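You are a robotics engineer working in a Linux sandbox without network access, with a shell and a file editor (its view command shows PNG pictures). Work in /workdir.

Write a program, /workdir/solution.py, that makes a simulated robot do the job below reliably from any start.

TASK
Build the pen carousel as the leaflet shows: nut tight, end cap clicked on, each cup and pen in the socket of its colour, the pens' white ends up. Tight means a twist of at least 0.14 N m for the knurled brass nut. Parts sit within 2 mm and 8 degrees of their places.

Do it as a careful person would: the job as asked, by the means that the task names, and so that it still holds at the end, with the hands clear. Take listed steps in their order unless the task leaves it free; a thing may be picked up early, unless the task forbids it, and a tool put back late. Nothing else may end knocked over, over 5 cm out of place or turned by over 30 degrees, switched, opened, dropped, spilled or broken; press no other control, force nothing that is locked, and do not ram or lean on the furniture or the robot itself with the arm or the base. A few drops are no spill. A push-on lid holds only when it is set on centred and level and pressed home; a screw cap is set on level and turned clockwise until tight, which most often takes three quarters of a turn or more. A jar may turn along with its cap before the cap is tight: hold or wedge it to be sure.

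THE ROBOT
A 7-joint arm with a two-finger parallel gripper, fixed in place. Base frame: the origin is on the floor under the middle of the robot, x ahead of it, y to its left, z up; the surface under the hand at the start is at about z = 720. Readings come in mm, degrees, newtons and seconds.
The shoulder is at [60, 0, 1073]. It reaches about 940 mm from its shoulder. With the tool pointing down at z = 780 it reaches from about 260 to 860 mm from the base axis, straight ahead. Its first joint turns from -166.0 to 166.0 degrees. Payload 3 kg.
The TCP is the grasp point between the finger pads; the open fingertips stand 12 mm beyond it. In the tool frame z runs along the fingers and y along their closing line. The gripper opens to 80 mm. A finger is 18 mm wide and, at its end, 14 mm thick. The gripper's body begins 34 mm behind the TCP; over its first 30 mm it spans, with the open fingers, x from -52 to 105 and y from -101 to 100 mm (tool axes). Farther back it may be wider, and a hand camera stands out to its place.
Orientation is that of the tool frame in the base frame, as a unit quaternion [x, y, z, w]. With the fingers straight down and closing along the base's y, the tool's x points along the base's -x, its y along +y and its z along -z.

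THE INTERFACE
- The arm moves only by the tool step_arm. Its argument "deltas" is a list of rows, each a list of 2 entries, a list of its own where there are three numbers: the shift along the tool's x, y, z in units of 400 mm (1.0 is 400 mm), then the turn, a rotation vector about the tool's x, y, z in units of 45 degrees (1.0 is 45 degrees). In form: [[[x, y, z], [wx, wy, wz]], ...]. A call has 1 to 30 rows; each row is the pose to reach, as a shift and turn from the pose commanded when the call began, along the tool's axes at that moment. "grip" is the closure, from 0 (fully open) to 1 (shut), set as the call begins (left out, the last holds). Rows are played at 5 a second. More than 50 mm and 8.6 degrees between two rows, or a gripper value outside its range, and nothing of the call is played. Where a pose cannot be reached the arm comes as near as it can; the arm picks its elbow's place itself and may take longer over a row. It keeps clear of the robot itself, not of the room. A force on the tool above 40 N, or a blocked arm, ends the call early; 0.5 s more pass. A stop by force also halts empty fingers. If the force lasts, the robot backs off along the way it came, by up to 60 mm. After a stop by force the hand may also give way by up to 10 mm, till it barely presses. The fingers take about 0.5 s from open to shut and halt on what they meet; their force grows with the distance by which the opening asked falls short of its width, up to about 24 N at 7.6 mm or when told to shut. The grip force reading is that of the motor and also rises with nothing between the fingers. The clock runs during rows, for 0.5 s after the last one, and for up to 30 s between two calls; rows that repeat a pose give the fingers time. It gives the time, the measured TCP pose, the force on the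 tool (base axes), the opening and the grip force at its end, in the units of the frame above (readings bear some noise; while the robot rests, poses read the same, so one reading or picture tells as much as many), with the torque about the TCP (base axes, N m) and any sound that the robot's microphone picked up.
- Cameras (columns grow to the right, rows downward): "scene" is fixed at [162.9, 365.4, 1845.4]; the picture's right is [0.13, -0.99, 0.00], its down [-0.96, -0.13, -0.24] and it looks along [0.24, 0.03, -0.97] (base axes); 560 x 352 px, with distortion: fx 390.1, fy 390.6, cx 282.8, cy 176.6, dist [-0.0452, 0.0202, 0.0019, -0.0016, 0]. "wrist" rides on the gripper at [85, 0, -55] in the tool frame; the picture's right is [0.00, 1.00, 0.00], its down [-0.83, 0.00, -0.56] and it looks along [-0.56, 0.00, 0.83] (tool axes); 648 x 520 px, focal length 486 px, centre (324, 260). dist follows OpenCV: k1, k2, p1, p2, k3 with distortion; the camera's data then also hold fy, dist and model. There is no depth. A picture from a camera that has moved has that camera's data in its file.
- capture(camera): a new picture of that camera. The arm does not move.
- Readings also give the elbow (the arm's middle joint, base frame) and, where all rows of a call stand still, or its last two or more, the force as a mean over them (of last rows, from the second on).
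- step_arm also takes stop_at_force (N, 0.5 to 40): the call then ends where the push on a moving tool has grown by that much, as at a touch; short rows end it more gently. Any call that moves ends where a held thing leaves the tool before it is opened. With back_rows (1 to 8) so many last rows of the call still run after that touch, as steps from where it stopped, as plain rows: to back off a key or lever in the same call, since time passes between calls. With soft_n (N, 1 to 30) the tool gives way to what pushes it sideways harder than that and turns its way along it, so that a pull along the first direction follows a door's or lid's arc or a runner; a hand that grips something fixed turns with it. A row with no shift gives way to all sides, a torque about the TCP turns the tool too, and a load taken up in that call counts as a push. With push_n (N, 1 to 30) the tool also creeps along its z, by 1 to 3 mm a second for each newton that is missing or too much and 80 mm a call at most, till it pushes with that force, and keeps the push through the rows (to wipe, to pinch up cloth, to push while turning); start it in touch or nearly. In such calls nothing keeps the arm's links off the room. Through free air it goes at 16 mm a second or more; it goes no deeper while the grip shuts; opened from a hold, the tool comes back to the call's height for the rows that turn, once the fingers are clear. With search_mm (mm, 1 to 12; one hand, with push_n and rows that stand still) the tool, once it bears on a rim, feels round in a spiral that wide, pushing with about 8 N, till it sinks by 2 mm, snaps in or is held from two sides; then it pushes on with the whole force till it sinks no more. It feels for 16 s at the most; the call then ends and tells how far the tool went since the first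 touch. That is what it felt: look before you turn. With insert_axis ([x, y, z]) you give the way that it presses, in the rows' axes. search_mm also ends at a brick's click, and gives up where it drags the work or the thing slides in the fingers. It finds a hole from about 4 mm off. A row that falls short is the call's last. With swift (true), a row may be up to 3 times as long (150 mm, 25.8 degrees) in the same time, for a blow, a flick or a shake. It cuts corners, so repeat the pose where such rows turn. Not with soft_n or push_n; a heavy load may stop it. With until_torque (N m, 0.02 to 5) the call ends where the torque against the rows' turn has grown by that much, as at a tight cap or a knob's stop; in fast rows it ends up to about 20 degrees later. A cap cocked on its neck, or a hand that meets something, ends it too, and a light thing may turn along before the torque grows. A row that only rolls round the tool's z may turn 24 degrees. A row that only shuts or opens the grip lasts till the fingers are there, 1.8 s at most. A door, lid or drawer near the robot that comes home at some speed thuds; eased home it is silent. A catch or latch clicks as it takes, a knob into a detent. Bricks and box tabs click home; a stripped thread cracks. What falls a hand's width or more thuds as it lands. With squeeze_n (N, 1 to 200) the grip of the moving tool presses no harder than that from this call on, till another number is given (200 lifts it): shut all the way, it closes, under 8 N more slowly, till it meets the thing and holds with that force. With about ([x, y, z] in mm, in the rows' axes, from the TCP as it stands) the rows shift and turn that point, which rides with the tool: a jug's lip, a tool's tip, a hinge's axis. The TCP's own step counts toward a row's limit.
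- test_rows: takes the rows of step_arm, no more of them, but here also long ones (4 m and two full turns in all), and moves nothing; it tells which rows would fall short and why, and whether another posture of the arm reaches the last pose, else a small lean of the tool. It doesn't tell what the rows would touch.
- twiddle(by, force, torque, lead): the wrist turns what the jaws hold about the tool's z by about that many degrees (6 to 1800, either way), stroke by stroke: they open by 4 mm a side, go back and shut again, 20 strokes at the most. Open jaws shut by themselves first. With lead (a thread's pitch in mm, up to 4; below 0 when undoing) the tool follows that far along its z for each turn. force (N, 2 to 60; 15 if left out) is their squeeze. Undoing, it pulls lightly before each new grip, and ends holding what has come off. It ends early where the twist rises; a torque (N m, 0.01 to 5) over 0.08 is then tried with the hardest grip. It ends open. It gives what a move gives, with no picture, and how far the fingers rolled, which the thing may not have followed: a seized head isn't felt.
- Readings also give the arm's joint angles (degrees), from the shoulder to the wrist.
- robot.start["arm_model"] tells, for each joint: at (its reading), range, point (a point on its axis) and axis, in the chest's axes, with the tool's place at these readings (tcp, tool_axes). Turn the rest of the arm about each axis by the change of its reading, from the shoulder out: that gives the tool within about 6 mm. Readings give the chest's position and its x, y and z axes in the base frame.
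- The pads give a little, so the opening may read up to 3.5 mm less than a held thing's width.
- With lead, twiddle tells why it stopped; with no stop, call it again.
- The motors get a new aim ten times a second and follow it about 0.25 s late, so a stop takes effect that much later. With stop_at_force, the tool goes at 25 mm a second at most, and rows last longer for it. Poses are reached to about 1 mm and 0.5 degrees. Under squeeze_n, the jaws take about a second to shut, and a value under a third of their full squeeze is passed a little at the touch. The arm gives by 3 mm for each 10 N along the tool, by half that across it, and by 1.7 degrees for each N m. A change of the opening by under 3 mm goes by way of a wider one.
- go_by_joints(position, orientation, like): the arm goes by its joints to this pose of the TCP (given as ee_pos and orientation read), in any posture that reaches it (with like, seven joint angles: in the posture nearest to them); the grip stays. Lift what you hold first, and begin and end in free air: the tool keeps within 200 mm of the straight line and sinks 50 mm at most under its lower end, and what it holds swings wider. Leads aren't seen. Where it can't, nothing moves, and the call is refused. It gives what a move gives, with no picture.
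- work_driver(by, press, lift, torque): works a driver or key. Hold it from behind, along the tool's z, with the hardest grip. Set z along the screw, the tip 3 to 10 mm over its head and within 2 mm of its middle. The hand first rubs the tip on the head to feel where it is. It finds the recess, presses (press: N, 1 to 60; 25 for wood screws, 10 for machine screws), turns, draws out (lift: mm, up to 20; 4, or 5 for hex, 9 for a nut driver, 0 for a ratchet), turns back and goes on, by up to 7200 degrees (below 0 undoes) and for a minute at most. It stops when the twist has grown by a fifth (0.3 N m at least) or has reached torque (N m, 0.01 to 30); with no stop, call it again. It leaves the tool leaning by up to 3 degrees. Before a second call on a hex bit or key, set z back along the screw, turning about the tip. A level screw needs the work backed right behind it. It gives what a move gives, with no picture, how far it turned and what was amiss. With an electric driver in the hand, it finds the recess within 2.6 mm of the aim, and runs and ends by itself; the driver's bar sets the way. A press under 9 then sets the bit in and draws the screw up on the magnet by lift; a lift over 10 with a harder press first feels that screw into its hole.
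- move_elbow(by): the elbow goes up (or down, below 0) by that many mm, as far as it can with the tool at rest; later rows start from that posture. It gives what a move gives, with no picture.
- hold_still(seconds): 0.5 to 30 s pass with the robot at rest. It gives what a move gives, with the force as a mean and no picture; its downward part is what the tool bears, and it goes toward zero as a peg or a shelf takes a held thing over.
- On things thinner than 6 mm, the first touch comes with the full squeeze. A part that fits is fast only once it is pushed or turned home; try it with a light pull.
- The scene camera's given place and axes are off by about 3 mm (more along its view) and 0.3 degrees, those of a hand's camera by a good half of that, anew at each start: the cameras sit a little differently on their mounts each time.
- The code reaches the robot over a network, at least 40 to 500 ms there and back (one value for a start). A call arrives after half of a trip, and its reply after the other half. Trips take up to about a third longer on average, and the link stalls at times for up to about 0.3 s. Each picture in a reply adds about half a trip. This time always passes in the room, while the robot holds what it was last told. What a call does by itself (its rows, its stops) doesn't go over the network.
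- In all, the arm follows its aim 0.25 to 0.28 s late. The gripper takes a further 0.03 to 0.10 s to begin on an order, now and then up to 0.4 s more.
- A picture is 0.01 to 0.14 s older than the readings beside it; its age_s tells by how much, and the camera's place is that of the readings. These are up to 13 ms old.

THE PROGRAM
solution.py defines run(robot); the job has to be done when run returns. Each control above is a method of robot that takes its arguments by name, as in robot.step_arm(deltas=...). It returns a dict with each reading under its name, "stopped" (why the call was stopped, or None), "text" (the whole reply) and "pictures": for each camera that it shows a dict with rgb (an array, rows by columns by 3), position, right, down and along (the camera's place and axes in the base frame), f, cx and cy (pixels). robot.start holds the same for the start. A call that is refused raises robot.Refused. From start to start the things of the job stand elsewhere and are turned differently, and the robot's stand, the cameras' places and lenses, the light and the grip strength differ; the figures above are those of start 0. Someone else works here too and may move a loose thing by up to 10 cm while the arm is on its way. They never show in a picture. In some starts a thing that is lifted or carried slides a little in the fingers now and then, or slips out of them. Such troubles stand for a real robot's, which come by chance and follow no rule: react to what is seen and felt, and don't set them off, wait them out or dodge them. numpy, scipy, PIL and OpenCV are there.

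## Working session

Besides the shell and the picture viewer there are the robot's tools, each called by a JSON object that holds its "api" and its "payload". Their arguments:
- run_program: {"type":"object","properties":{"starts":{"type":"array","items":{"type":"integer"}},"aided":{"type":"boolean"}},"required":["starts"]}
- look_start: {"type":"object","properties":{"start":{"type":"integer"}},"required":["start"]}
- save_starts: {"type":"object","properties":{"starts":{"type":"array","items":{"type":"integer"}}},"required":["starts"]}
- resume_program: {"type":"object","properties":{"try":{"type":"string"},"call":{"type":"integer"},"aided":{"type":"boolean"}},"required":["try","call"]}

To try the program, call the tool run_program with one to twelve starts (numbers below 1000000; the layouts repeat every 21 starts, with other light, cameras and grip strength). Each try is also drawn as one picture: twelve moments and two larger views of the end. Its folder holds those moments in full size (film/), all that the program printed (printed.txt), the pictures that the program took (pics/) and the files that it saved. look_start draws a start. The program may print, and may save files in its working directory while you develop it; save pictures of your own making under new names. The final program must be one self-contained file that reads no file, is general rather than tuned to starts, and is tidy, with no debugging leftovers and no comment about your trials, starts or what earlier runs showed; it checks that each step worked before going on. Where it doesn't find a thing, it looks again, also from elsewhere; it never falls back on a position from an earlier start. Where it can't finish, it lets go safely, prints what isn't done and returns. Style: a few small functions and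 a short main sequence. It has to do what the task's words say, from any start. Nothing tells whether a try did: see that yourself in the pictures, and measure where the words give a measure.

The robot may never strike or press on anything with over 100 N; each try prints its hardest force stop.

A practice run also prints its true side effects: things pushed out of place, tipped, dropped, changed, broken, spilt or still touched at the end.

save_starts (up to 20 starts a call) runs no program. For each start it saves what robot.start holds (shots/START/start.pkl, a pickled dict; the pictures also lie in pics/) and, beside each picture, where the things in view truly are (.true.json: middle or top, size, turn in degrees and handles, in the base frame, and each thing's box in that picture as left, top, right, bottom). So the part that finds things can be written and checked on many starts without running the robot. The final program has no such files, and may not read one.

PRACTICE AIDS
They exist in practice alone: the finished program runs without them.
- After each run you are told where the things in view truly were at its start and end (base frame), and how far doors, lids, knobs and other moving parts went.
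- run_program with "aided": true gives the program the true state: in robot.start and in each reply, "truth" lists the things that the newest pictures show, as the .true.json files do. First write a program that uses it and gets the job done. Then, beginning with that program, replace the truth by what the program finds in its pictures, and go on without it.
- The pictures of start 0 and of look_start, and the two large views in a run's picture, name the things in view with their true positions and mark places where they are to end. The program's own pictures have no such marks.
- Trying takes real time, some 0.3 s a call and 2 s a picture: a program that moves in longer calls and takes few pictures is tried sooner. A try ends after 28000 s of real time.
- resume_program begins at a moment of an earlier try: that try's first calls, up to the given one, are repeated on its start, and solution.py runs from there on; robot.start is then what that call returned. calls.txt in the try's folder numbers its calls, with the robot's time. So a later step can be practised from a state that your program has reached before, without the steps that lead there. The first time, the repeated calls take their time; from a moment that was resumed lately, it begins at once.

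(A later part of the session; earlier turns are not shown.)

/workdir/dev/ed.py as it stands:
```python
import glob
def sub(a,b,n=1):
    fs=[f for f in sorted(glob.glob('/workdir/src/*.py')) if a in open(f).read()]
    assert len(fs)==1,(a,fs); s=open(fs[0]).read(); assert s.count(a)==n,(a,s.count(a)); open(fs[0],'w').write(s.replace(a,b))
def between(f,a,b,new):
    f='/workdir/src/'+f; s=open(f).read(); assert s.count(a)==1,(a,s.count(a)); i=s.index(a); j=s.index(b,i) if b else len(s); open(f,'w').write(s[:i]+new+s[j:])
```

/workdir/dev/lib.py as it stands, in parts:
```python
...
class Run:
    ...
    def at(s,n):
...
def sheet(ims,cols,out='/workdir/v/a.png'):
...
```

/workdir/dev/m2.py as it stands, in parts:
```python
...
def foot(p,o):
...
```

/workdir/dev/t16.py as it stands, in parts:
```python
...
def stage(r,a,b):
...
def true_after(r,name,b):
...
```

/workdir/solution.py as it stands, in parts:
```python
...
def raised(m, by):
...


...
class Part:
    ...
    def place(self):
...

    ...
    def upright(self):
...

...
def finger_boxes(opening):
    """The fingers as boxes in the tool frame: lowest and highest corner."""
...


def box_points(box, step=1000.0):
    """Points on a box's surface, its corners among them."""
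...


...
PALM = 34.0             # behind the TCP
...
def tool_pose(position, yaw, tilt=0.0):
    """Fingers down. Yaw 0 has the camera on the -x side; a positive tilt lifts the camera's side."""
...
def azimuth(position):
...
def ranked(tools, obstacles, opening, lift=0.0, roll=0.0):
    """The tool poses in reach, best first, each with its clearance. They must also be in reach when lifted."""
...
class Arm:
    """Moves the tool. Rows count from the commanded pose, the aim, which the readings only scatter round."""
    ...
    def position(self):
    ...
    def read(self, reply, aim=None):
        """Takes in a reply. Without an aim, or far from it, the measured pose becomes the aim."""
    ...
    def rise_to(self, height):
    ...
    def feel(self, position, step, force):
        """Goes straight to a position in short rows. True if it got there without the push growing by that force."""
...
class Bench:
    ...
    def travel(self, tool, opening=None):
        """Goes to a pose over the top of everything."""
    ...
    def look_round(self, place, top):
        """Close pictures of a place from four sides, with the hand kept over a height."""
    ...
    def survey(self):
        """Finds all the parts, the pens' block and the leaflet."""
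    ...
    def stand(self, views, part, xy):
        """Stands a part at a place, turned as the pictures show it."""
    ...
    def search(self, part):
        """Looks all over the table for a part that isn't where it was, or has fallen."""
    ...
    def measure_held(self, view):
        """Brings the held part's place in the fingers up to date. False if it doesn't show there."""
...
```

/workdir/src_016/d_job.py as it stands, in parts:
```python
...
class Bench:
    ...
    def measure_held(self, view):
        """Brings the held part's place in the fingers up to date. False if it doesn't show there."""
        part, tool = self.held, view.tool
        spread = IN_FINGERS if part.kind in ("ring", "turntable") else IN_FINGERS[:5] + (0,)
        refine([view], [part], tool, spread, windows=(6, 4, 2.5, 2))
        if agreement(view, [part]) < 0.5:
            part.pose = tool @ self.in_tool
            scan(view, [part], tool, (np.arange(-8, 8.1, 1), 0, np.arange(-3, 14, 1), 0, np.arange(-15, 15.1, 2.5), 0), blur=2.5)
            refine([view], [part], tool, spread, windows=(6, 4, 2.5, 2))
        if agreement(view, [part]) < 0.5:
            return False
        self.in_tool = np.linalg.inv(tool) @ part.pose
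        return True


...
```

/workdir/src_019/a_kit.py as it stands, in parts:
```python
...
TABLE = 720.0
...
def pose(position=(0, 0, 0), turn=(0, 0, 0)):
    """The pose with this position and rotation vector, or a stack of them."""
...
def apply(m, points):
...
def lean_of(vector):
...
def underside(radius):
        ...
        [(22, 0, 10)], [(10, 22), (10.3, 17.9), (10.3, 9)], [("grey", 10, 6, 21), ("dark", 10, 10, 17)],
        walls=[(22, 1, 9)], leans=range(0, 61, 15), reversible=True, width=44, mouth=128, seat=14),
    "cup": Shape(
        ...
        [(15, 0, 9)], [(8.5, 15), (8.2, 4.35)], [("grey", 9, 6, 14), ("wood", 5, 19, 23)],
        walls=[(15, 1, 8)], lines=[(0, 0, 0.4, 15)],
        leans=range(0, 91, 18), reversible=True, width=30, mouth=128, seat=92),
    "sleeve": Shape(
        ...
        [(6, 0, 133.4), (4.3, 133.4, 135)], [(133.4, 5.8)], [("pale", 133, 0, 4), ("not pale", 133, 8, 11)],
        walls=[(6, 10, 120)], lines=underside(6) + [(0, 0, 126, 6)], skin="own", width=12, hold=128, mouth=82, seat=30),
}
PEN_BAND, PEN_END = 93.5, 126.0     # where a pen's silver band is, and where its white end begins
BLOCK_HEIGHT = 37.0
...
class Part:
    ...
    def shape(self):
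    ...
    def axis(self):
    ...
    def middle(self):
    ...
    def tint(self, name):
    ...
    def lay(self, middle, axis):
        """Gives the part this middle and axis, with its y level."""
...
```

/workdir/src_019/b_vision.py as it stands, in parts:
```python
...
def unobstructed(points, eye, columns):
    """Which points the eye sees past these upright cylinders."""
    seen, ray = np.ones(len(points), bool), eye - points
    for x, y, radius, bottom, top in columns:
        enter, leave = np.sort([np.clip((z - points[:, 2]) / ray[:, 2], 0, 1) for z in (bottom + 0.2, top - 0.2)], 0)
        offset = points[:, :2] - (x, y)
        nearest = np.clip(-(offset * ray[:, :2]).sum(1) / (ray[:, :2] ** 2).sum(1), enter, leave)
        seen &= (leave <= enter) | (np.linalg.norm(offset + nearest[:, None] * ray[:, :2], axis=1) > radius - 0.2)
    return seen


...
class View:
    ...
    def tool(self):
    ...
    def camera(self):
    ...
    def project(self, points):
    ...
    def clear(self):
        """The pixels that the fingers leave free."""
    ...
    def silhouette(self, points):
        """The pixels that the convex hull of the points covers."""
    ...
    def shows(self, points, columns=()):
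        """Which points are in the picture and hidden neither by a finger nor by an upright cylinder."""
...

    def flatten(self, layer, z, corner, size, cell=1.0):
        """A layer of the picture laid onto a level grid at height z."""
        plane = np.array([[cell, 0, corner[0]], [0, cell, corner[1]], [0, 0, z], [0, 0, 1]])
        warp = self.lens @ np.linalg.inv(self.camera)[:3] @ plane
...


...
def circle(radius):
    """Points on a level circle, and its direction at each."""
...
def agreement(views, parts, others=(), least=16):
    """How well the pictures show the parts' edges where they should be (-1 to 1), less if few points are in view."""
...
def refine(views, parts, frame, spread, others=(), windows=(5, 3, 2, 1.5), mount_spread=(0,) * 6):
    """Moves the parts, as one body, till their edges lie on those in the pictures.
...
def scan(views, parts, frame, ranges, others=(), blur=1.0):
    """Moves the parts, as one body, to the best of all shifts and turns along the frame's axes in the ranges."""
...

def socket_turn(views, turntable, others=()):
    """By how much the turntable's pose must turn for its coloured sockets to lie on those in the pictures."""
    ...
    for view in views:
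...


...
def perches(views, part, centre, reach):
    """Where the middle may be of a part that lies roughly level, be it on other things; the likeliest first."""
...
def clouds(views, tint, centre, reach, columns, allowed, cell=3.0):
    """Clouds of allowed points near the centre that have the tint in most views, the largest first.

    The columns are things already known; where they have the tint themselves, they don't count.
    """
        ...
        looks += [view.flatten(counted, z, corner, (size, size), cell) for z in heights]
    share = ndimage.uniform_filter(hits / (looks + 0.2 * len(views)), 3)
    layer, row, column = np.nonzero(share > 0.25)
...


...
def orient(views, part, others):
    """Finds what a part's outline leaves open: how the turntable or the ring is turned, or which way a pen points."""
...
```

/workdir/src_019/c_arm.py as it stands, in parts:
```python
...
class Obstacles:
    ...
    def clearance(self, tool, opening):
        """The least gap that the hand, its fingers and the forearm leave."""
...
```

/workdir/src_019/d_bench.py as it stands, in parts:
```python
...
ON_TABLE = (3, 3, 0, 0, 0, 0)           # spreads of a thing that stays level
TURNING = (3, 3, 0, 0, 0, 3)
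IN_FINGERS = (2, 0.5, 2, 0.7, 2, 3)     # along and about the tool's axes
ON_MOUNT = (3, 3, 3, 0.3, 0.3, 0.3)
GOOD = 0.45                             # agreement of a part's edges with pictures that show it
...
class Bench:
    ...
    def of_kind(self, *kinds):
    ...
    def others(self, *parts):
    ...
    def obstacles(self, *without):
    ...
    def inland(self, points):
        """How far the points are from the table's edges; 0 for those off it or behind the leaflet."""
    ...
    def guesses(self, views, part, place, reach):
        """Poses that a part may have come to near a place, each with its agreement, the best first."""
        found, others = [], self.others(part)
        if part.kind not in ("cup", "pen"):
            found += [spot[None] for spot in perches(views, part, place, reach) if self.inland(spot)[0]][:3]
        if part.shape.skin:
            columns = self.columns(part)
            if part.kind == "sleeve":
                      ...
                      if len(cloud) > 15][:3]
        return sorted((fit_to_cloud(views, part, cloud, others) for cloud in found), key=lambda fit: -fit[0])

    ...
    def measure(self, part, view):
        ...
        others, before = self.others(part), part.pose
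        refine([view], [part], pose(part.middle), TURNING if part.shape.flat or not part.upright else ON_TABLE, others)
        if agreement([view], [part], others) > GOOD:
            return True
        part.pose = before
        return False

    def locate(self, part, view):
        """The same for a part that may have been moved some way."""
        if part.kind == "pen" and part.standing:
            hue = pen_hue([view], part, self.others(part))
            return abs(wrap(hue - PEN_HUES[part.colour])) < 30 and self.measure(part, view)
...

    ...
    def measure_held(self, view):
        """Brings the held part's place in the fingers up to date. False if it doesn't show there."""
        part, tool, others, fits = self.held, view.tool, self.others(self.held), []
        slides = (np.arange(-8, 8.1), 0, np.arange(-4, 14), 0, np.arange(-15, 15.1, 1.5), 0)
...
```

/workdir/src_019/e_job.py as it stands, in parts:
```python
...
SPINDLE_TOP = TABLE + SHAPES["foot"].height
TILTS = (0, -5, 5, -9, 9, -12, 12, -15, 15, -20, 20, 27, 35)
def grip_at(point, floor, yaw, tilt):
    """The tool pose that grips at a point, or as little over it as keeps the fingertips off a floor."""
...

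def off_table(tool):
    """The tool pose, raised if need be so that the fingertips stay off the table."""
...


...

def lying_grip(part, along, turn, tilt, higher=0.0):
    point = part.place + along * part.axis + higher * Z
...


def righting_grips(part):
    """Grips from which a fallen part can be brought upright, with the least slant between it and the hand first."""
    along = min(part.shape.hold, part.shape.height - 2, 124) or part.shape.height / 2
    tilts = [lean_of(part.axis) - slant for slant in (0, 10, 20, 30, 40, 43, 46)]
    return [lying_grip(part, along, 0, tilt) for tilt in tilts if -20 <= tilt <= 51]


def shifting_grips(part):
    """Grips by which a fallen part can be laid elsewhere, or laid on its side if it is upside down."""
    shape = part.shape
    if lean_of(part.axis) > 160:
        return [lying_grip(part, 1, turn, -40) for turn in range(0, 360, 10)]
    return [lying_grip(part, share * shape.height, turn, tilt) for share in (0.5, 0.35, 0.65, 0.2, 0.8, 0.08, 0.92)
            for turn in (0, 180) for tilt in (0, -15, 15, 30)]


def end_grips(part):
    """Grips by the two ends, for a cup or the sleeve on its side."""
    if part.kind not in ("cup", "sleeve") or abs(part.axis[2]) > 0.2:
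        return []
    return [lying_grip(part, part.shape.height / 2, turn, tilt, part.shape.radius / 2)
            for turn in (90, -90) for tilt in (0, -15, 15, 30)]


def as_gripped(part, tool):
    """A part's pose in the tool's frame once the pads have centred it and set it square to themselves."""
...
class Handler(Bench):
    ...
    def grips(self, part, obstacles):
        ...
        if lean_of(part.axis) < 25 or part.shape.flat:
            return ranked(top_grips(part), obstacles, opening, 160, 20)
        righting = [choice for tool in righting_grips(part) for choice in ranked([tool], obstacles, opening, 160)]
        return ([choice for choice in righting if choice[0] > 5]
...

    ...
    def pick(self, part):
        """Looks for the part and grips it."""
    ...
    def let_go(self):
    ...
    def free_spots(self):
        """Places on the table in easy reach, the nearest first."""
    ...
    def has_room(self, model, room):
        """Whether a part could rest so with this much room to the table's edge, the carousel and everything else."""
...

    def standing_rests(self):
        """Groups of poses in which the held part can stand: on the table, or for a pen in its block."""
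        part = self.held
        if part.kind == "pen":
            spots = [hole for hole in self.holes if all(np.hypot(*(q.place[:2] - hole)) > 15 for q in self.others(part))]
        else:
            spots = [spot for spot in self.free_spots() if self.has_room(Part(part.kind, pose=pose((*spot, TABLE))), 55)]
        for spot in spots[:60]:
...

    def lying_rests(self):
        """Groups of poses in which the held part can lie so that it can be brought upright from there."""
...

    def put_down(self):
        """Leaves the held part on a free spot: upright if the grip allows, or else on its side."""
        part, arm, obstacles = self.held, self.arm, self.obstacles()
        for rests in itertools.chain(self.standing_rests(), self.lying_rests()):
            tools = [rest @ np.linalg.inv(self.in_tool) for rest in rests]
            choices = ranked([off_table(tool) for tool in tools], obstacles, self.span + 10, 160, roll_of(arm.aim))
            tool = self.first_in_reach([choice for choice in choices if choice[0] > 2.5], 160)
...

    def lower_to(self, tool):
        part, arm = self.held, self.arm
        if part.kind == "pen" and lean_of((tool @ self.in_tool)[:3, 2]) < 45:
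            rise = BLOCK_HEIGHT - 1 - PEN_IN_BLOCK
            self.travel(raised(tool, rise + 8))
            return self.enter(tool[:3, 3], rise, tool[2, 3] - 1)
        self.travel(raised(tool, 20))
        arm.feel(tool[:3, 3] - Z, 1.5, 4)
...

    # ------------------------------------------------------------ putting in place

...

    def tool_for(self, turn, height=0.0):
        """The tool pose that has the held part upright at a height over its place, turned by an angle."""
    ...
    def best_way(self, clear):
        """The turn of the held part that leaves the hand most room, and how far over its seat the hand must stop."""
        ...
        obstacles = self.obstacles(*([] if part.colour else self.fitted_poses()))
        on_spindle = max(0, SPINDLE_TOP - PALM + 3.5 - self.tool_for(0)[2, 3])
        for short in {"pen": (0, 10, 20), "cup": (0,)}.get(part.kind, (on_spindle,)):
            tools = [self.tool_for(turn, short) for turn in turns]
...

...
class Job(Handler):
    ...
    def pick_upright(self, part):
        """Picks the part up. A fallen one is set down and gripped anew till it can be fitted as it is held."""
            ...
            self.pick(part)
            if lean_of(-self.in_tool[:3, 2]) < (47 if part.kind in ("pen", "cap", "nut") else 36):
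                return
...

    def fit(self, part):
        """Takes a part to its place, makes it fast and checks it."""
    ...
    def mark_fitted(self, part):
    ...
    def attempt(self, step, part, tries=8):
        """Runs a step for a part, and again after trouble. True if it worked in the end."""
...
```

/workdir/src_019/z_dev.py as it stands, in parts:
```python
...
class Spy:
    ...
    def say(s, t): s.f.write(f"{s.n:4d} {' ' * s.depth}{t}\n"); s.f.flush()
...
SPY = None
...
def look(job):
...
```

View /workdir/v/a.png

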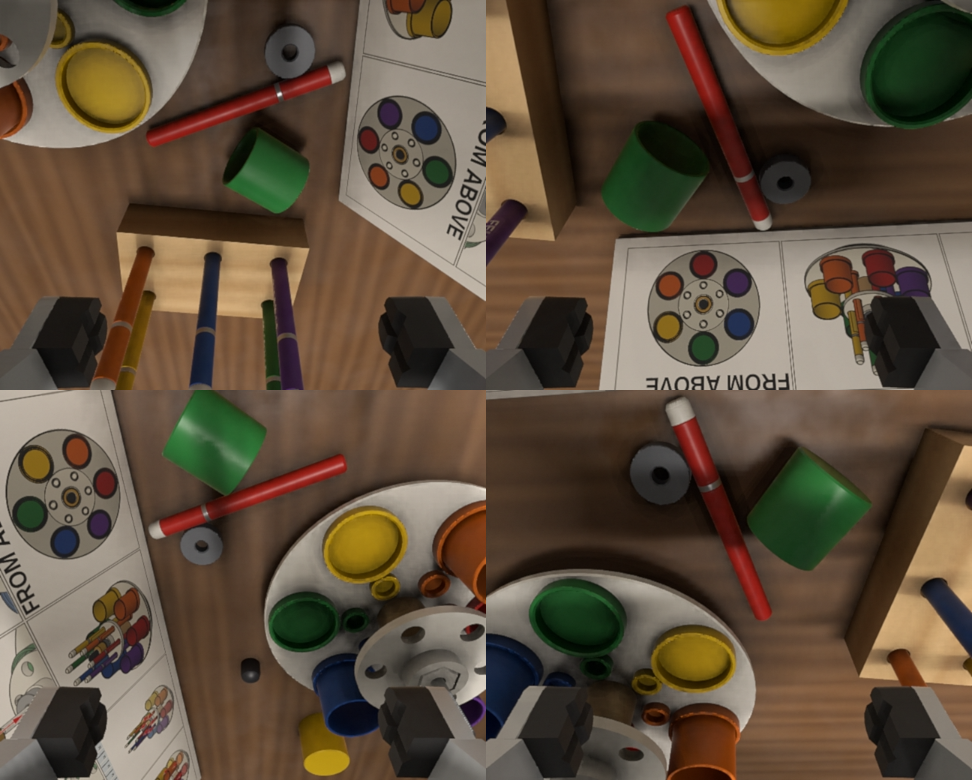

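```bash
cd /workdir/dev; cat > e20.py <<'E'
from ed import *
sub('''        walls=[(15, 1, 8)], lines=[(0, 0, 0.4, 15)],
''','''        walls=[(15, 1, 8)], lines=[(0, 0, 0.4, 15), (0, 0, 0.8, 4.35)], skin="grey",
''')
sub('''        walls=[(6, 10, 120)], lines=underside(6) + [(0, 0, 126, 6)], skin="own", width=12, hold=128, mouth=82, seat=30),
''','''        walls=[(6, 10, 120)], lines=[(0, 0, z, 6) for z in (0, 92.5, 95, 126)], skin="own",
        width=12, hold=128, mouth=82, seat=30),
''')
sub('''def socket_turn(views''','''def track(view, part, frame, spread, ranges, others):
    """Measures a part that may have shifted within the ranges along the frame's axes, and returns its agreement."""
    expected, fits = part.pose, []
    for moved in (False, True):
        part.pose = expected
        if moved:
            scan([view], [part], frame, ranges, others, 2)
            if part.kind == "ring":
                orient([view], part, others)
        refine([view], [part], frame, spread, others, (6, 4, 2.5, 2))
        fits.append((agreement([view], [part], others) - 0.06 * moved, part.pose))
    score, part.pose = max(fits, key=lambda fit: fit[0])
    return score


def socket_turn(views''')
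between('d_bench.py','        part, tool, others, fits = self.held',None,'''        part, tool = self.held, view.tool
        part.pose, spread = tool @ self.in_tool, IN_FINGERS[:5] + (IN_FINGERS[5] * part.shape.flat,)
        seen = track(view, part, tool, spread, SLIDES, self.others(part)) > GOOD
        if seen:
            self.in_tool = np.linalg.inv(tool) @ part.pose
        return seen
''')
sub('''ON_MOUNT = (3''','''SLIDES = (np.arange(-8, 8.1), 0, np.arange(-4, 14), 0, np.arange(-15, 15.1, 1.5), 0)
ROLLING = (np.arange(-12, 12.1, 1.5),) * 2 + (0, 0, 0, np.arange(-10, 10.1, 2))
ON_MOUNT = (3''')
sub('''        refine([view], [part], pose(part.middle), TURNING if part.shape.flat or not part.upright else ON_TABLE, others)
        if agreement([view], [part], others) > GOOD:
            return True
        part.pose = before
        return False
''','''        if part.standing:
            refine([view], [part], pose(part.middle), TURNING if part.shape.flat else ON_TABLE, others)
            score = agreement([view], [part], others)
        else:
            score = track(view, part, pose(part.middle), TURNING, ROLLING, others)
        if score <= GOOD:
            part.pose = before
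        return score > GOOD
''')
sub('''        if part.kind == "pen" and part.standing:
            hue =''','''        if not part.standing and not view.shows(part.middle[None], [])[0]:
            return True
        if part.kind == "pen" and part.standing:
            hue =''')
sub('perches(views, part, place, reach) if','perches(views, part, place, min(reach, 200)) if')
between('e_job.py','def righting_grips','def end_grips','''def righting_grips(part):
    """Grips from which a fallen part can be brought upright, with the least slant between it and the hand first."""
    tools = []
    for slant in (0, 10, 20, 30, 40, 43, 46):
        along = min(part.shape.hold, part.shape.height - 2) or part.shape.height / 2
        if part.kind == "pen":
            along = 124 if slant < 35 else 100      # so that the camera sees its tip
        if -20 <= lean_of(part.axis) - slant <= 51:
            tools.append(lying_grip(part, along, 0, lean_of(part.axis) - slant))
    return tools


def shifting_grips(part):
    """Grips by which a fallen part can be laid on its side elsewhere."""
    if lean_of(part.axis) > 160:
        return [lying_grip(part, 1, turn, -40) for turn in range(0, 360, 10)]
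    shares = (0.5, 0.35, 0.65, 0.2, 0.8, 0.08, 0.92) if part.shape.height > 20 else (0.4,)
    tools = [lying_grip(part, share * part.shape.height, turn, tilt)
             for share in shares for turn in (0, 180) for tilt in (0, -15, 15, -30, 30, 45)]
    return [tool for tool in tools if -0.6 < -tool[:3, 2] @ part.axis < 0.65]


''')
E
python e20.py; cat t12.py | head -40; cat > t20.py <<'E'
from t16 import *
for run,name,a,b in (('019_start14','collar',320,329),('019_start11','collar',327,336),('019_start11','collar',327,352)):
    r=Run(run); job,views=stage(r,a,b); part=[p for p in job.parts if p.name==name][0]; t=time.time(); part.pose=np.array(r.S[min(k for k in r.S if k>a)]['parts'][name][0])
    print(run,name,len(views),'true',true_after(r,name,b),part.middle.round())
    for s,part.pose in job.guesses(views,part,part.middle,200 if b-a<12 else 350): print('    %.2f'%s,part.middle.round(1),part.axis.round(2),'%.0f'%lean_of(part.axis))
    print('    %.0fs'%(time.time()-t))
E
OMP_NUM_THREADS=1 python t20.py
```

```text
from lib import *
import re,time
for name in sys.argv[1:]:
    r=Run(name); last=None; out=[]
    for n in sorted(r.S):
        h=r.S[n]['held']
        if h and (h!=last or 'cup' in h):
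            last=h; job,v=r.at(n); p=job.held; p.pose=v.tool@job.in_tool; a=job.in_tool; t=time.time(); ok=job.measure_held(v); b=job.in_tool
            out.append(f"{h[:8]} {agreement([v],[p],job.others(p)):.2f} {(b-a)[:3,3].round(1)}{np.degrees((b-a)[:2,2]).round(1)}".replace('  ',' '))
    print(name,'; '.join(out),round(time.time()-t,1))
019_start14 collar 4 true ([543.0, 630.0, 735.0], 90) [507. 487. 870.]
    0.63 [430.5 480.3 803.1] [0.47 0.19 0.86] 31
    0.47 [500.3 608.1 814.1] [0.42 0.7  0.59] 54
    0.25 [407.8 490.3 797.7] [-0.09 -0.04  0.99] 6
    0.14 [416.8 456.7 792.5] [0.24 0.2  0.95] 18
    47s
019_start11 collar 4 true ([336.0, 59.0, 735.0], 90) [525. 218. 879.]
    0.48 [654.8 223.6 799.1] [0.93 0.1  0.36] 69
    0.27 [492.  223.7 799.7] [-0.07  0.03  1.  ] 5
    0.20 [505.7 200.3 791.3] [0.4  0.47 0.79] 38
    0.00 [522.  227.3 792.5] [ 0.24 -0.2   0.95] 18
    55s
019_start11 collar 11 true ([336.0, 59.0, 735.0], 90) [525. 218. 879.]
    0.58 [554.1 222.2 771.7] [ 0.16 -0.01  0.99] 9
    0.53 [532.3 255.  793.8] [-0.26 -0.3   0.92] 23
    0.40 [737.6 266.  812.5] [0.76 0.47 0.45] 63
    0.34 [744.8 502.3 752.1] [-0.28  0.96  0.1 ] 84
    0.00 [523.5 225.8 792.5] [ 0.24 -0.2   0.95] 18
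    146s
```

```bash
cd /workdir/dev; cat > t21.py <<'E'
from t16 import *
ims=[]
for run,a,b,P in (('019_start14',320,360,(543,630,735)),('019_start11',327,403,(336,59,735))):
    r=Run(run); job,views=stage(r,a,b); n=0
    for v in views:
        if v.tool[2,3]>1100 and v.shows(np.array([P],float),[])[0] and n<6:
            n+=1; u=v.project(np.array(P,float)); im=cv2.getRectSubPix(np.ascontiguousarray(v.raw[...,::-1]),(80,80),tuple(u)); g=cv2.getRectSubPix((v.tint('grey')*255).astype(np.uint8),(80,80),tuple(u)); w=cv2.getRectSubPix((v.tint('wood')*255).astype(np.uint8),(80,80),tuple(u))
            ims.append(cv2.resize(np.vstack([im,np.dstack([g,g,w])]),None,fx=2,fy=2))
    while n<6: ims.append(ims[0]*0); n+=1
    print(job.inland(np.array(P,float)), apply(np.linalg.inv(job.solids['leaflet'][0]),P))
sheet(ims,6)
E
OMP_NUM_THREADS=1 python t21.py
```

```text
[234.79559958] [-13.30128946 -82.26650731  15.        ]
[59.1503311] [-369.19030004 -181.23735783   15.        ]
```

View /workdir/v/a.png

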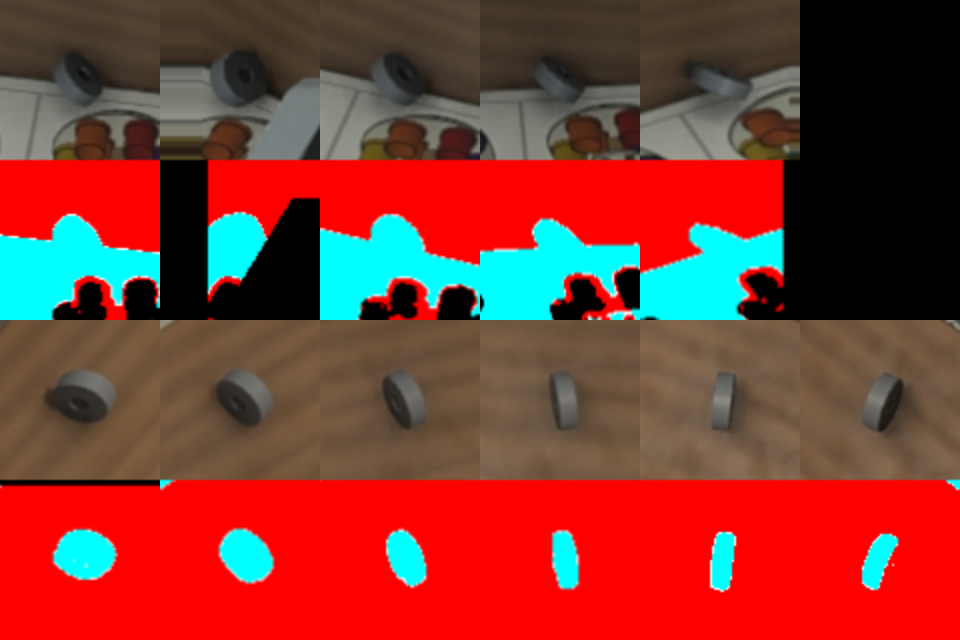

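```bash
cd /workdir/dev; grep -n 'def silhouette' -A12 ../src/b_vision.py; cat > e21.py <<'E'
from ed import *
sub('''    def flatten(self, layer''','''    def ground(self, test):
        """The pixels whose rays meet the table's plane at points that pass a test."""
        rows, columns = self.raw.shape[:2]
        pixels = np.mgrid[2:columns:4, 2:rows:4, 1:2].T[0]
        rays, eye = pixels @ np.linalg.inv(self.lens).T @ self.camera[:3, :3].T, self.camera[:3, 3]
        points = eye + rays * (TABLE - eye[2]) / np.minimum(rays[..., 2:], -1e-3)
        return test(points.reshape(-1, 3)).reshape(pixels.shape[:2]).repeat(4, 0).repeat(4, 1)[:rows, :columns]

    def flatten(self, layer''')
sub('''        for x, y, radius, bottom, top in columns:
            inside = view.silhouette(np.vstack([circle(radius + 2)[0] + (x, y, z) for z in (bottom - 1, top + 1)]))
            if tinted''','''        regions = [view.silhouette(np.vstack([circle(radius + 2)[0] + (x, y, z) for z in (bottom - 1, top + 1)]))
                   for x, y, radius, bottom, top in columns]
        for inside in regions + [~view.ground(lambda points: allowed(points + 5 * Z))]:
            if tinted''')
sub('''The columns are things already known; where they have the tint themselves, they don't count.''','''The columns are things already known; where they or the background have the tint themselves, they don't count.''')
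E
python e21.py; OMP_NUM_THREADS=1 python t20.py
```

```text
125:    def silhouette(self, points):
126-        """The pixels that the convex hull of the points covers."""
127-        hull = cv2.convexHull(np.clip(self.project(points), -9999, 9999).astype(np.int32))
128-        return cv2.fillConvexPoly(np.zeros(self.raw.shape[:2], np.uint8), hull, 1) > 0
129-
130-    def shows(self, points, columns=()):
131-        """Which points are in the picture and hidden neither by a finger nor by an upright cylinder."""
132-        in_picture = self.sample(self.clear, self.project(points)) > 0.9
133-        return in_picture & unobstructed(points, self.camera[:3, 3], columns)
134-
135-    def everywhere(self, parts):
136-        """The sightings of parts of one kind anywhere in the picture."""
137-        new = [part for part in parts if part not in self.sighted]
019_start14 collar 4 true ([543.0, 630.0, 735.0], 90) [507. 487. 870.]
    0.63 [430.5 480.3 803.1] [0.47 0.19 0.86] 31
    0.47 [649.3 557.9 800.6] [-0.77  0.64  0.02] 89
    0.38 [510.2 610.4 807. ] [0.28 0.76 0.59] 54
    0.25 [407.8 490.3 797.7] [-0.09 -0.04  0.99] 6
    0.14 [416.8 456.7 792.5] [0.24 0.2  0.95] 18
    58s
019_start11 collar 4 true ([336.0, 59.0, 735.0], 90) [525. 218. 879.]
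    0.36 [683.8 109.  778.4] [0.93 0.1  0.36] 69
    0.32 [695.2  88.3 827.2] [-0.47  0.16  0.87] 29
    0.27 [492.  223.7 799.7] [-0.07  0.03  1.  ] 5
    0.20 [505.7 200.3 791.3] [0.4  0.47 0.79] 38
    0.00 [522.  227.3 792.5] [ 0.24 -0.2   0.95] 18
    68s
019_start11 collar 11 true ([336.0, 59.0, 735.0], 90) [525. 218. 879.]
    0.58 [554.1 222.2 771.7] [ 0.16 -0.01  0.99] 9
    0.53 [532.3 255.  793.8] [-0.26 -0.3   0.92] 23
    0.28 [675.2 416.5 871. ] [0.81 0.26 0.52] 58
    0.28 [808.7 504.9 791.5] [0.86 0.03 0.51] 60
    0.23 [788.3  78.5 810.1] [ 0.05 -1.    0.04] 88
    0.00 [523.5 225.8 792.5] [ 0.24 -0.2   0.95] 18
    133s
```

```bash
cd /workdir/dev; cat > t22.py <<'E'
from t16 import *
ims=[]
for run,name,a,b,reach in (('019_start14','collar',320,329,200),('019_start11','collar',327,352,350)):
    r=Run(run); job,views=stage(r,a,b); part=[p for p in job.parts if p.name==name][0]; part.pose=np.array(r.S[min(k for k in r.S if k>a)]['parts'][name][0])
    allowed=lambda points: job.inland(points) > 0.7 * (points[:, 2] - TABLE)
    for c in clouds(views,'grey',part.middle,reach,job.columns(part),allowed)[:8]: print(len(c),c.mean(0).round(),np.ptp(c,axis=0))
    for v in views[:4] if reach==200 else views[4:8]:
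        g=~v.ground(lambda p: allowed(p+5*Z)); im=v.raw[...,::-1].copy(); im[g&(v.tint('grey')>0)]=(255,0,0); im[~g&(v.tint('grey')>0)]=(0,255,0); ims.append(cv2.resize(im,(324,260))); print('  share',v.tint('grey')[g].sum()/max(v.clear[g].sum(),1))
sheet(ims,4)
E
OMP_NUM_THREADS=1 python t22.py
```

```text
1659 [630. 564. 809.] [147.  99. 165.]
666 [524. 607. 772.] [ 87.  87. 165.]
  share 0.97985613
  share 0.8905321
  share 0.8560499
  share 0.9544329
10475 [814. 513. 777.] [195.  51. 165.]
3793 [814.  77. 780.] [156.  15. 150.]
32 [666. 430. 877.] [ 6. 12. 30.]
3 [703.  83. 768.] [0. 3. 9.]
  share 0.8537306
  share 0.8712669
  share 0.9026484
  share 0.88295704
```

View /workdir/v/a.png

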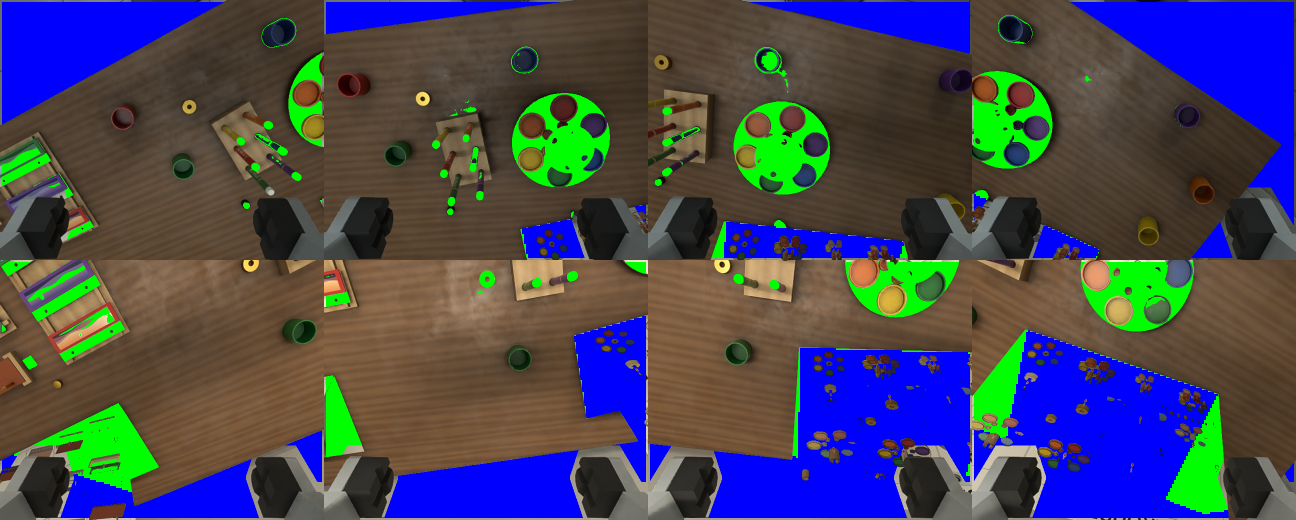

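```bash
cd /workdir/dev; cat > e22.py <<'E'
from ed import *
sub('''(looks + 0.2 * len(views))''','''(looks + min(0.2 * len(views), 1))''')
sub('''        walls=[(22, 1, 9)], leans=range(0, 61, 15), reversible=True''','''        walls=[(22, 1, 9)], skin="grey", leans=range(0, 91, 15),
        reversible=True''')
between('d_bench.py','        if part.shape.skin:\n','        return sorted((fit_to','''        if shape.skin:
            columns = self.columns(part)
            if part.kind == "sleeve":
                columns += [(*hole, 35, TABLE, TABLE + BLOCK_HEIGHT) for hole in self.holes]
            highest = 2 * shape.radius if shape.skin == "grey" else np.inf      # much in the background is grey

            def allowed(points):
                return points[:, 2] - TABLE < np.minimum(self.inland(points) / 0.7, highest)

            found += [cloud for cloud in clouds(views, part.tint(shape.skin), place, reach, columns, allowed)
                      if len(cloud) > 15 and np.ptp(cloud[:, :2], axis=0).max() < 4 * shape.radius + shape.height][:3]
''')
sub('''        found, others = [], self.others(part)
''','''        found, shape, others = [], part.shape, self.others(part)
''')
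E
python e22.py; OMP_NUM_THREADS=1 python t20.py > /tmp/a.txt & OMP_NUM_THREADS=1 python t16.py > /tmp/b.txt; wait; cat /tmp/a.txt; grep -A1 true /tmp/b.txt | grep -v '^--'
```

```text
019_start14 collar 4 true ([543.0, 630.0, 735.0], 90) [507. 487. 870.]
    0.63 [430.5 480.3 803.1] [0.47 0.19 0.86] 31
    0.59 [543.5 629.5 735. ] [0.98 0.22 0.  ] 90
    0.49 [665.8 578.4 747.9] [ 0.77 -0.64  0.  ] 90
    0.25 [407.8 490.3 797.7] [-0.09 -0.04  0.99] 6
    0.14 [416.8 456.7 792.5] [0.24 0.2  0.95] 18
    43s
019_start11 collar 4 true ([336.0, 59.0, 735.0], 90) [525. 218. 879.]
    0.30 [715.9  81.  732.9] [-0.39  0.    0.92] 23
    0.27 [492.  223.7 799.7] [-0.07  0.03  1.  ] 5
    0.20 [505.7 200.3 791.3] [0.4  0.47 0.79] 38
    0.00 [522.  227.3 792.5] [ 0.24 -0.2   0.95] 18
    37s
019_start11 collar 11 true ([336.0, 59.0, 735.0], 90) [525. 218. 879.]
    0.58 [554.1 222.2 771.7] [ 0.16 -0.01  0.99] 9
    0.53 [532.3 255.  793.8] [-0.26 -0.3   0.92] 23
    0.00 [523.5 225.8 792.5] [ 0.24 -0.2   0.95] 18
    68s
018_start10 bearing 4 true ([351.0, 460.0, 729.0], 11)
    0.96 [350.5 460.1 728.3] [-0.   -0.19  0.98] 11
018_start11 turntable 4 true ([509.0, 329.0, 767.0], 8)
    0.88 [509.  330.6 766.9] [-0.01  0.14  0.99] 8
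018_start12 yellow cup 4 true ([454.0, 444.0, 776.0], 18)
    0.89 [454.6 443.3 777.4] [0.04 0.3  0.95] 18
018_start12 green cup 4 true ([647.0, 449.0, 742.0], 90)
    0.65 [639.4 442.1 759.6] [0.59 0.61 0.53] 58
018_start13 yellow pen 4 true ([526.0, 153.0, 726.0], 90)
    0.54 [526.3 153.4 726. ] [ 0.98 -0.19  0.  ] 90
018_start13 yellow pen 4 true ([526.0, 153.0, 726.0], 90)
    0.66 [526.1 153.7 726. ] [ 0.98 -0.19  0.  ] 90
018_start13 green pen 4 true ([359.0, 135.0, 726.0], 90)
    0.48 [355.3 132.7 730.8] [ 0.34 -0.92 -0.18] 101
018_start13 purple pen 4 true None
    0.57 [692.5 234.8 761. ] [ 0.92 -0.4  -0.  ] 90
018_start13 purple pen 4 true None
    0.61 [692.1 234.9 762. ] [ 0.92 -0.4   0.  ] 90
018_start13 red pen 4 true ([703.0, 185.0, 795.0], 0)
    0.77 [703.7 184.9 795.5] [0. 0. 1.] 0
018_start13 orange pen 4 true ([603.0, 218.0, 787.0], 0)
    0.74 [603.9 217.9 788.1] [0. 0. 1.] 0
```

```bash
cd /workdir/dev; cat > t23.py <<'E'
from t16 import *
r=Run('019_start11'); job,views=stage(r,327,403); views=[v for v in views if v.tool[2,3]>1100]; part=job.of_kind('collar')[0]; part.pose=np.array(r.S[min(k for k in r.S if k>327)]['parts']['collar'][0]); t=time.time()
for s,part.pose in job.guesses(views,part,part.middle,500): print('    %.2f'%s,part.middle.round(1),part.axis.round(2),'%.0f'%lean_of(part.axis))
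print(len(views),time.time()-t)
E
cat > t24.py <<'E'
from lib import *
# room for a slanted pen / a late cup in a full carousel
for name in ('017_start5','017_start7','017_start8','016_start9'):
    r=Run(name); job,v=r.at(max(r.S)); job.arm.reaches=lambda p: True; job.arm.aim=v.tool; out=[]
    for p in job.parts:
        if not p.fitted and p.kind!='foot': job.mark_fitted(p)
    for kind in ('pen','cup'):
      for part in job.of_kind(kind):
        keep=part.pose; job.held=part; part.fitted=False; job.span=part.shape.width; res=[]
        if kind=='pen':
            part.lay((400,0,726),X); tools=righting_grips(part)
        else:
            part.pose=pose((400,0,720)); tools=[grip_at((400,0,760),720,0,t) for t in (0,-12,12,27)]
        for tool in tools:
            job.in_tool=as_gripped(part,tool)
            try: turn,short=job.best_way(130); res.append('%d/%.0f'%(short,job.obstacles().clearance(job.tool_for(turn,short),job.span+10)))
            except Trouble: res.append('-')
        out.append(' '.join(res)); part.pose=keep; part.fitted=True; job.held=None
    print(name,' | '.join(out))
E
OMP_NUM_THREADS=1 python t23.py > /tmp/a.txt & OMP_NUM_THREADS=1 python t24.py; OMP_NUM_THREADS=1 python t12.py 017_start7 | tr ';' '\n' | grep pen | head -8; wait; cat /tmp/a.txt
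```

```text
017_start5 0/6 0/6 0/6 | 0/6 0/6 0/6 | 0/3 - - | - - - | - - - | 0/6 0/6 0/6 | - - - - | - - - - | - - - - | - - - - | - - - - | - - - -
017_start7 0/6 0/6 0/6 | 0/6 0/6 0/6 | 0/6 0/6 0/6 | 0/6 0/6 0/6 | 0/3 0/3 0/3 | 0/6 0/6 0/6 | - - - - | - - - - | - - - - | - - - - | - - - - | - - - -
017_start8 0/6 0/6 0/6 | 0/6 0/6 0/6 | 0/6 0/6 0/6 | - - - | - - - | 0/6 0/6 0/6 | - - - - | - - - - | - - - - | - - - - | - - - - | - - - -
016_start9 0/6 0/6 0/6 | 0/6 0/6 0/6 | 0/6 0/6 0/6 | 0/6 0/6 0/6 | 0/6 0/6 0/6 | 0/3 0/3 0/3 | - - - - | - - - - | - - - - | - - - - | - - - - | - - - -
 red pen 0.74 [-1.5 -0.1 0.7][-0.2 0. ]
 blue pen 0.77 [-0.5 -0.7 -1.3][0.4 0.2]
    0.68 [336.3  61.  735. ] [ 0.17 -0.99  0.  ] 90
    0.54 [495.2 219.3 795.2] [ 0.24 -0.18  0.95] 18
    0.51 [502.7 246.5 796. ] [ 0.02 -0.22  0.97] 13
    0.36 [513.  197.4 798. ] [ 0.24 -0.05  0.97] 14
21 181.11606979370117
```

```bash
cd /workdir/dev; cat > e23.py <<'E'
from ed import *
between('e_job.py','def off_table','def lying_grip','''def lowest_tip(tool):
    return min(apply(tool, box_points(box))[:, 2].min() for box in finger_boxes(40))


def off_table(tool):
    """The tool pose, raised if need be so that the fingertips stay off the table."""
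    return raised(tool, max(0, TABLE + 1.2 - lowest_tip(tool)))


def top_grips(part, tilts):
    """Grips over the top of a part that is more or less upright. One that sits on something may be gripped higher."""
    shape, yaws = part.shape, np.arange(30, 390, 60 if part.kind == "turntable" else 7.5)
    tools = [part.pose @ grip_at(shape.hold * Z, shape.ledge, yaw, tilt) for tilt in tilts for yaw in yaws]
    return [raised(tool, by) for tool in tools for by in ((0,) if part.standing else (0, 3)) if abs(tool[2, 1]) < 0.21]


''')
sub('''            return ranked(top_grips(part), obstacles, opening, 160, 20)
''','''            past_pens = part.kind == "cup" and any(pen.fitted for pen in self.of_kind("pen"))
            return ranked(top_grips(part, (-35,) if past_pens else TILTS), obstacles, opening, 160, 20)
''')
sub('''        if not part.standing and not view.shows(part.middle[None], [])[0]:''','''        if not view.shows(part.middle[None])[0]:''')
between('e_job.py','    def standing_rests','    def lying_rests','''    def standing_rests(self):
        """Groups of poses in which the held part can stand."""
        spots = [spot for spot in self.free_spots() if self.has_room(Part(self.held.kind, pose=pose((*spot, TABLE))), 55)]
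        for spot in spots[:60]:
            yield [pose((*spot, TABLE), turn * Z) for turn in range(0, 360, 15)]

''')
between('e_job.py','    def lower_to','    # ------------------------------------------------------------ putting in place','''    def lower_to(self, tool):
        self.travel(raised(tool, 20))
        self.arm.feel(tool[:3, 3] + 3 * Z, 2, 4)
        self.arm.feel(tool[:3, 3] - 2 * Z, 0.6, 3)
        return self.arm.position[2] < tool[2, 3] + 6

''')
sub('''        part, arm, obstacles = self.held, self.arm, self.obstacles()
        for rests in''','''        part, arm, obstacles = self.held, self.arm, self.obstacles()
        arm.rise_to(min(arm.aim[2, 3] + 20, TABLE + 80))
        self.measure_held(self.look())
        for rests in''')
sub('''        on_spindle = max(0, SPINDLE_TOP - PALM + 3.5 - self.tool_for(0)[2, 3])
''','''        seated = self.tool_for(0)
        on_spindle = max(0, SPINDLE_TOP - PALM + 3.5 - seated[2, 3], TABLE + part.shape.seat - lowest_tip(seated))
''')
sub('''(47 if part.kind in ("pen", "cap", "nut") else 36)''','''{"pen": 15, "cup": 36, "sleeve": 36}.get(part.kind, 47)''')
E
python e23.py; sed -i 's/(0,-12,12,27)/(0,-30,-35,-38)/; s/for kind in (.pen.,.cup.)/for kind in ("cup",)/' t24.py; OMP_NUM_THREADS=1 python t24.py
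cat > r5.py <<'E'

def dev_run(robot):
    job = Job(Arm(robot)); job.survey(); arm = job.arm; rng = np.random.default_rng(int(job.foot.place[0]))
    for pen in job.of_kind('pen')[:2]:
        try:
            job.pick(pen)
            for k in range(2):
                spots = [s for s in job.free_spots() if job.has_room(Part('pen', pose=pose((*s, TABLE))), 90)]
                s = spots[rng.integers(len(spots))]
                job.travel(tool_pose((*s, TABLE + 150), azimuth(np.r_[s, 0]) + rng.uniform(-60, 150), 20)); SPY.say('DROP'); job.let_go()
                job.search(pen)
                print(pen.name, job.attempt(lambda p: job.pick_upright(p), pen, 3), 'slant', lean_of(-job.in_tool[:3, 2]).round(1), 'call', SPY.n)
                if not job.held: break
                arm.rise_to(TABLE + 200); job.measure_held(job.look())
            if job.held: job.put_down()
        except Trouble as t: print('TROUBLE', t)
    job.look_round(pen.place, 900)
E
cd ..; cat src/[a-y]_*.py src/z_dev.py dev/r5.py > solution.py
```

```text
017_start5 - 0/5 0/5 0/5 | - 0/5 0/5 0/5 | - 0/4 0/3 0/3 | - - - - | - - - - | - 0/5 0/5 0/5
017_start7 - 0/5 0/5 0/5 | - 0/5 0/5 0/5 | - 0/5 0/5 0/4 | - 0/5 0/5 0/5 | - 0/4 0/4 0/4 | - 0/5 0/5 0/5
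017_start8 - 0/5 0/5 0/5 | - 0/5 0/5 0/5 | - 0/5 0/5 0/5 | - - - - | - - - - | - 0/5 0/5 0/5
016_start9 - 0/5 0/5 0/5 | - 0/5 0/5 0/5 | - 0/5 0/5 0/5 | - 0/5 0/5 0/5 | - 0/5 0/5 0/5 | - 0/4 0/4 0/4
```

```bash
cd /workdir; sed -i 's/(-35,) if past_pens/(-30,) if past_pens/' src/e_job.py; cat src/[a-y]_*.py src/z_dev.py dev/r5.py > solution.py; python -c "import ast;ast.parse(open('solution.py').read())"
```

```text
(no output)
```

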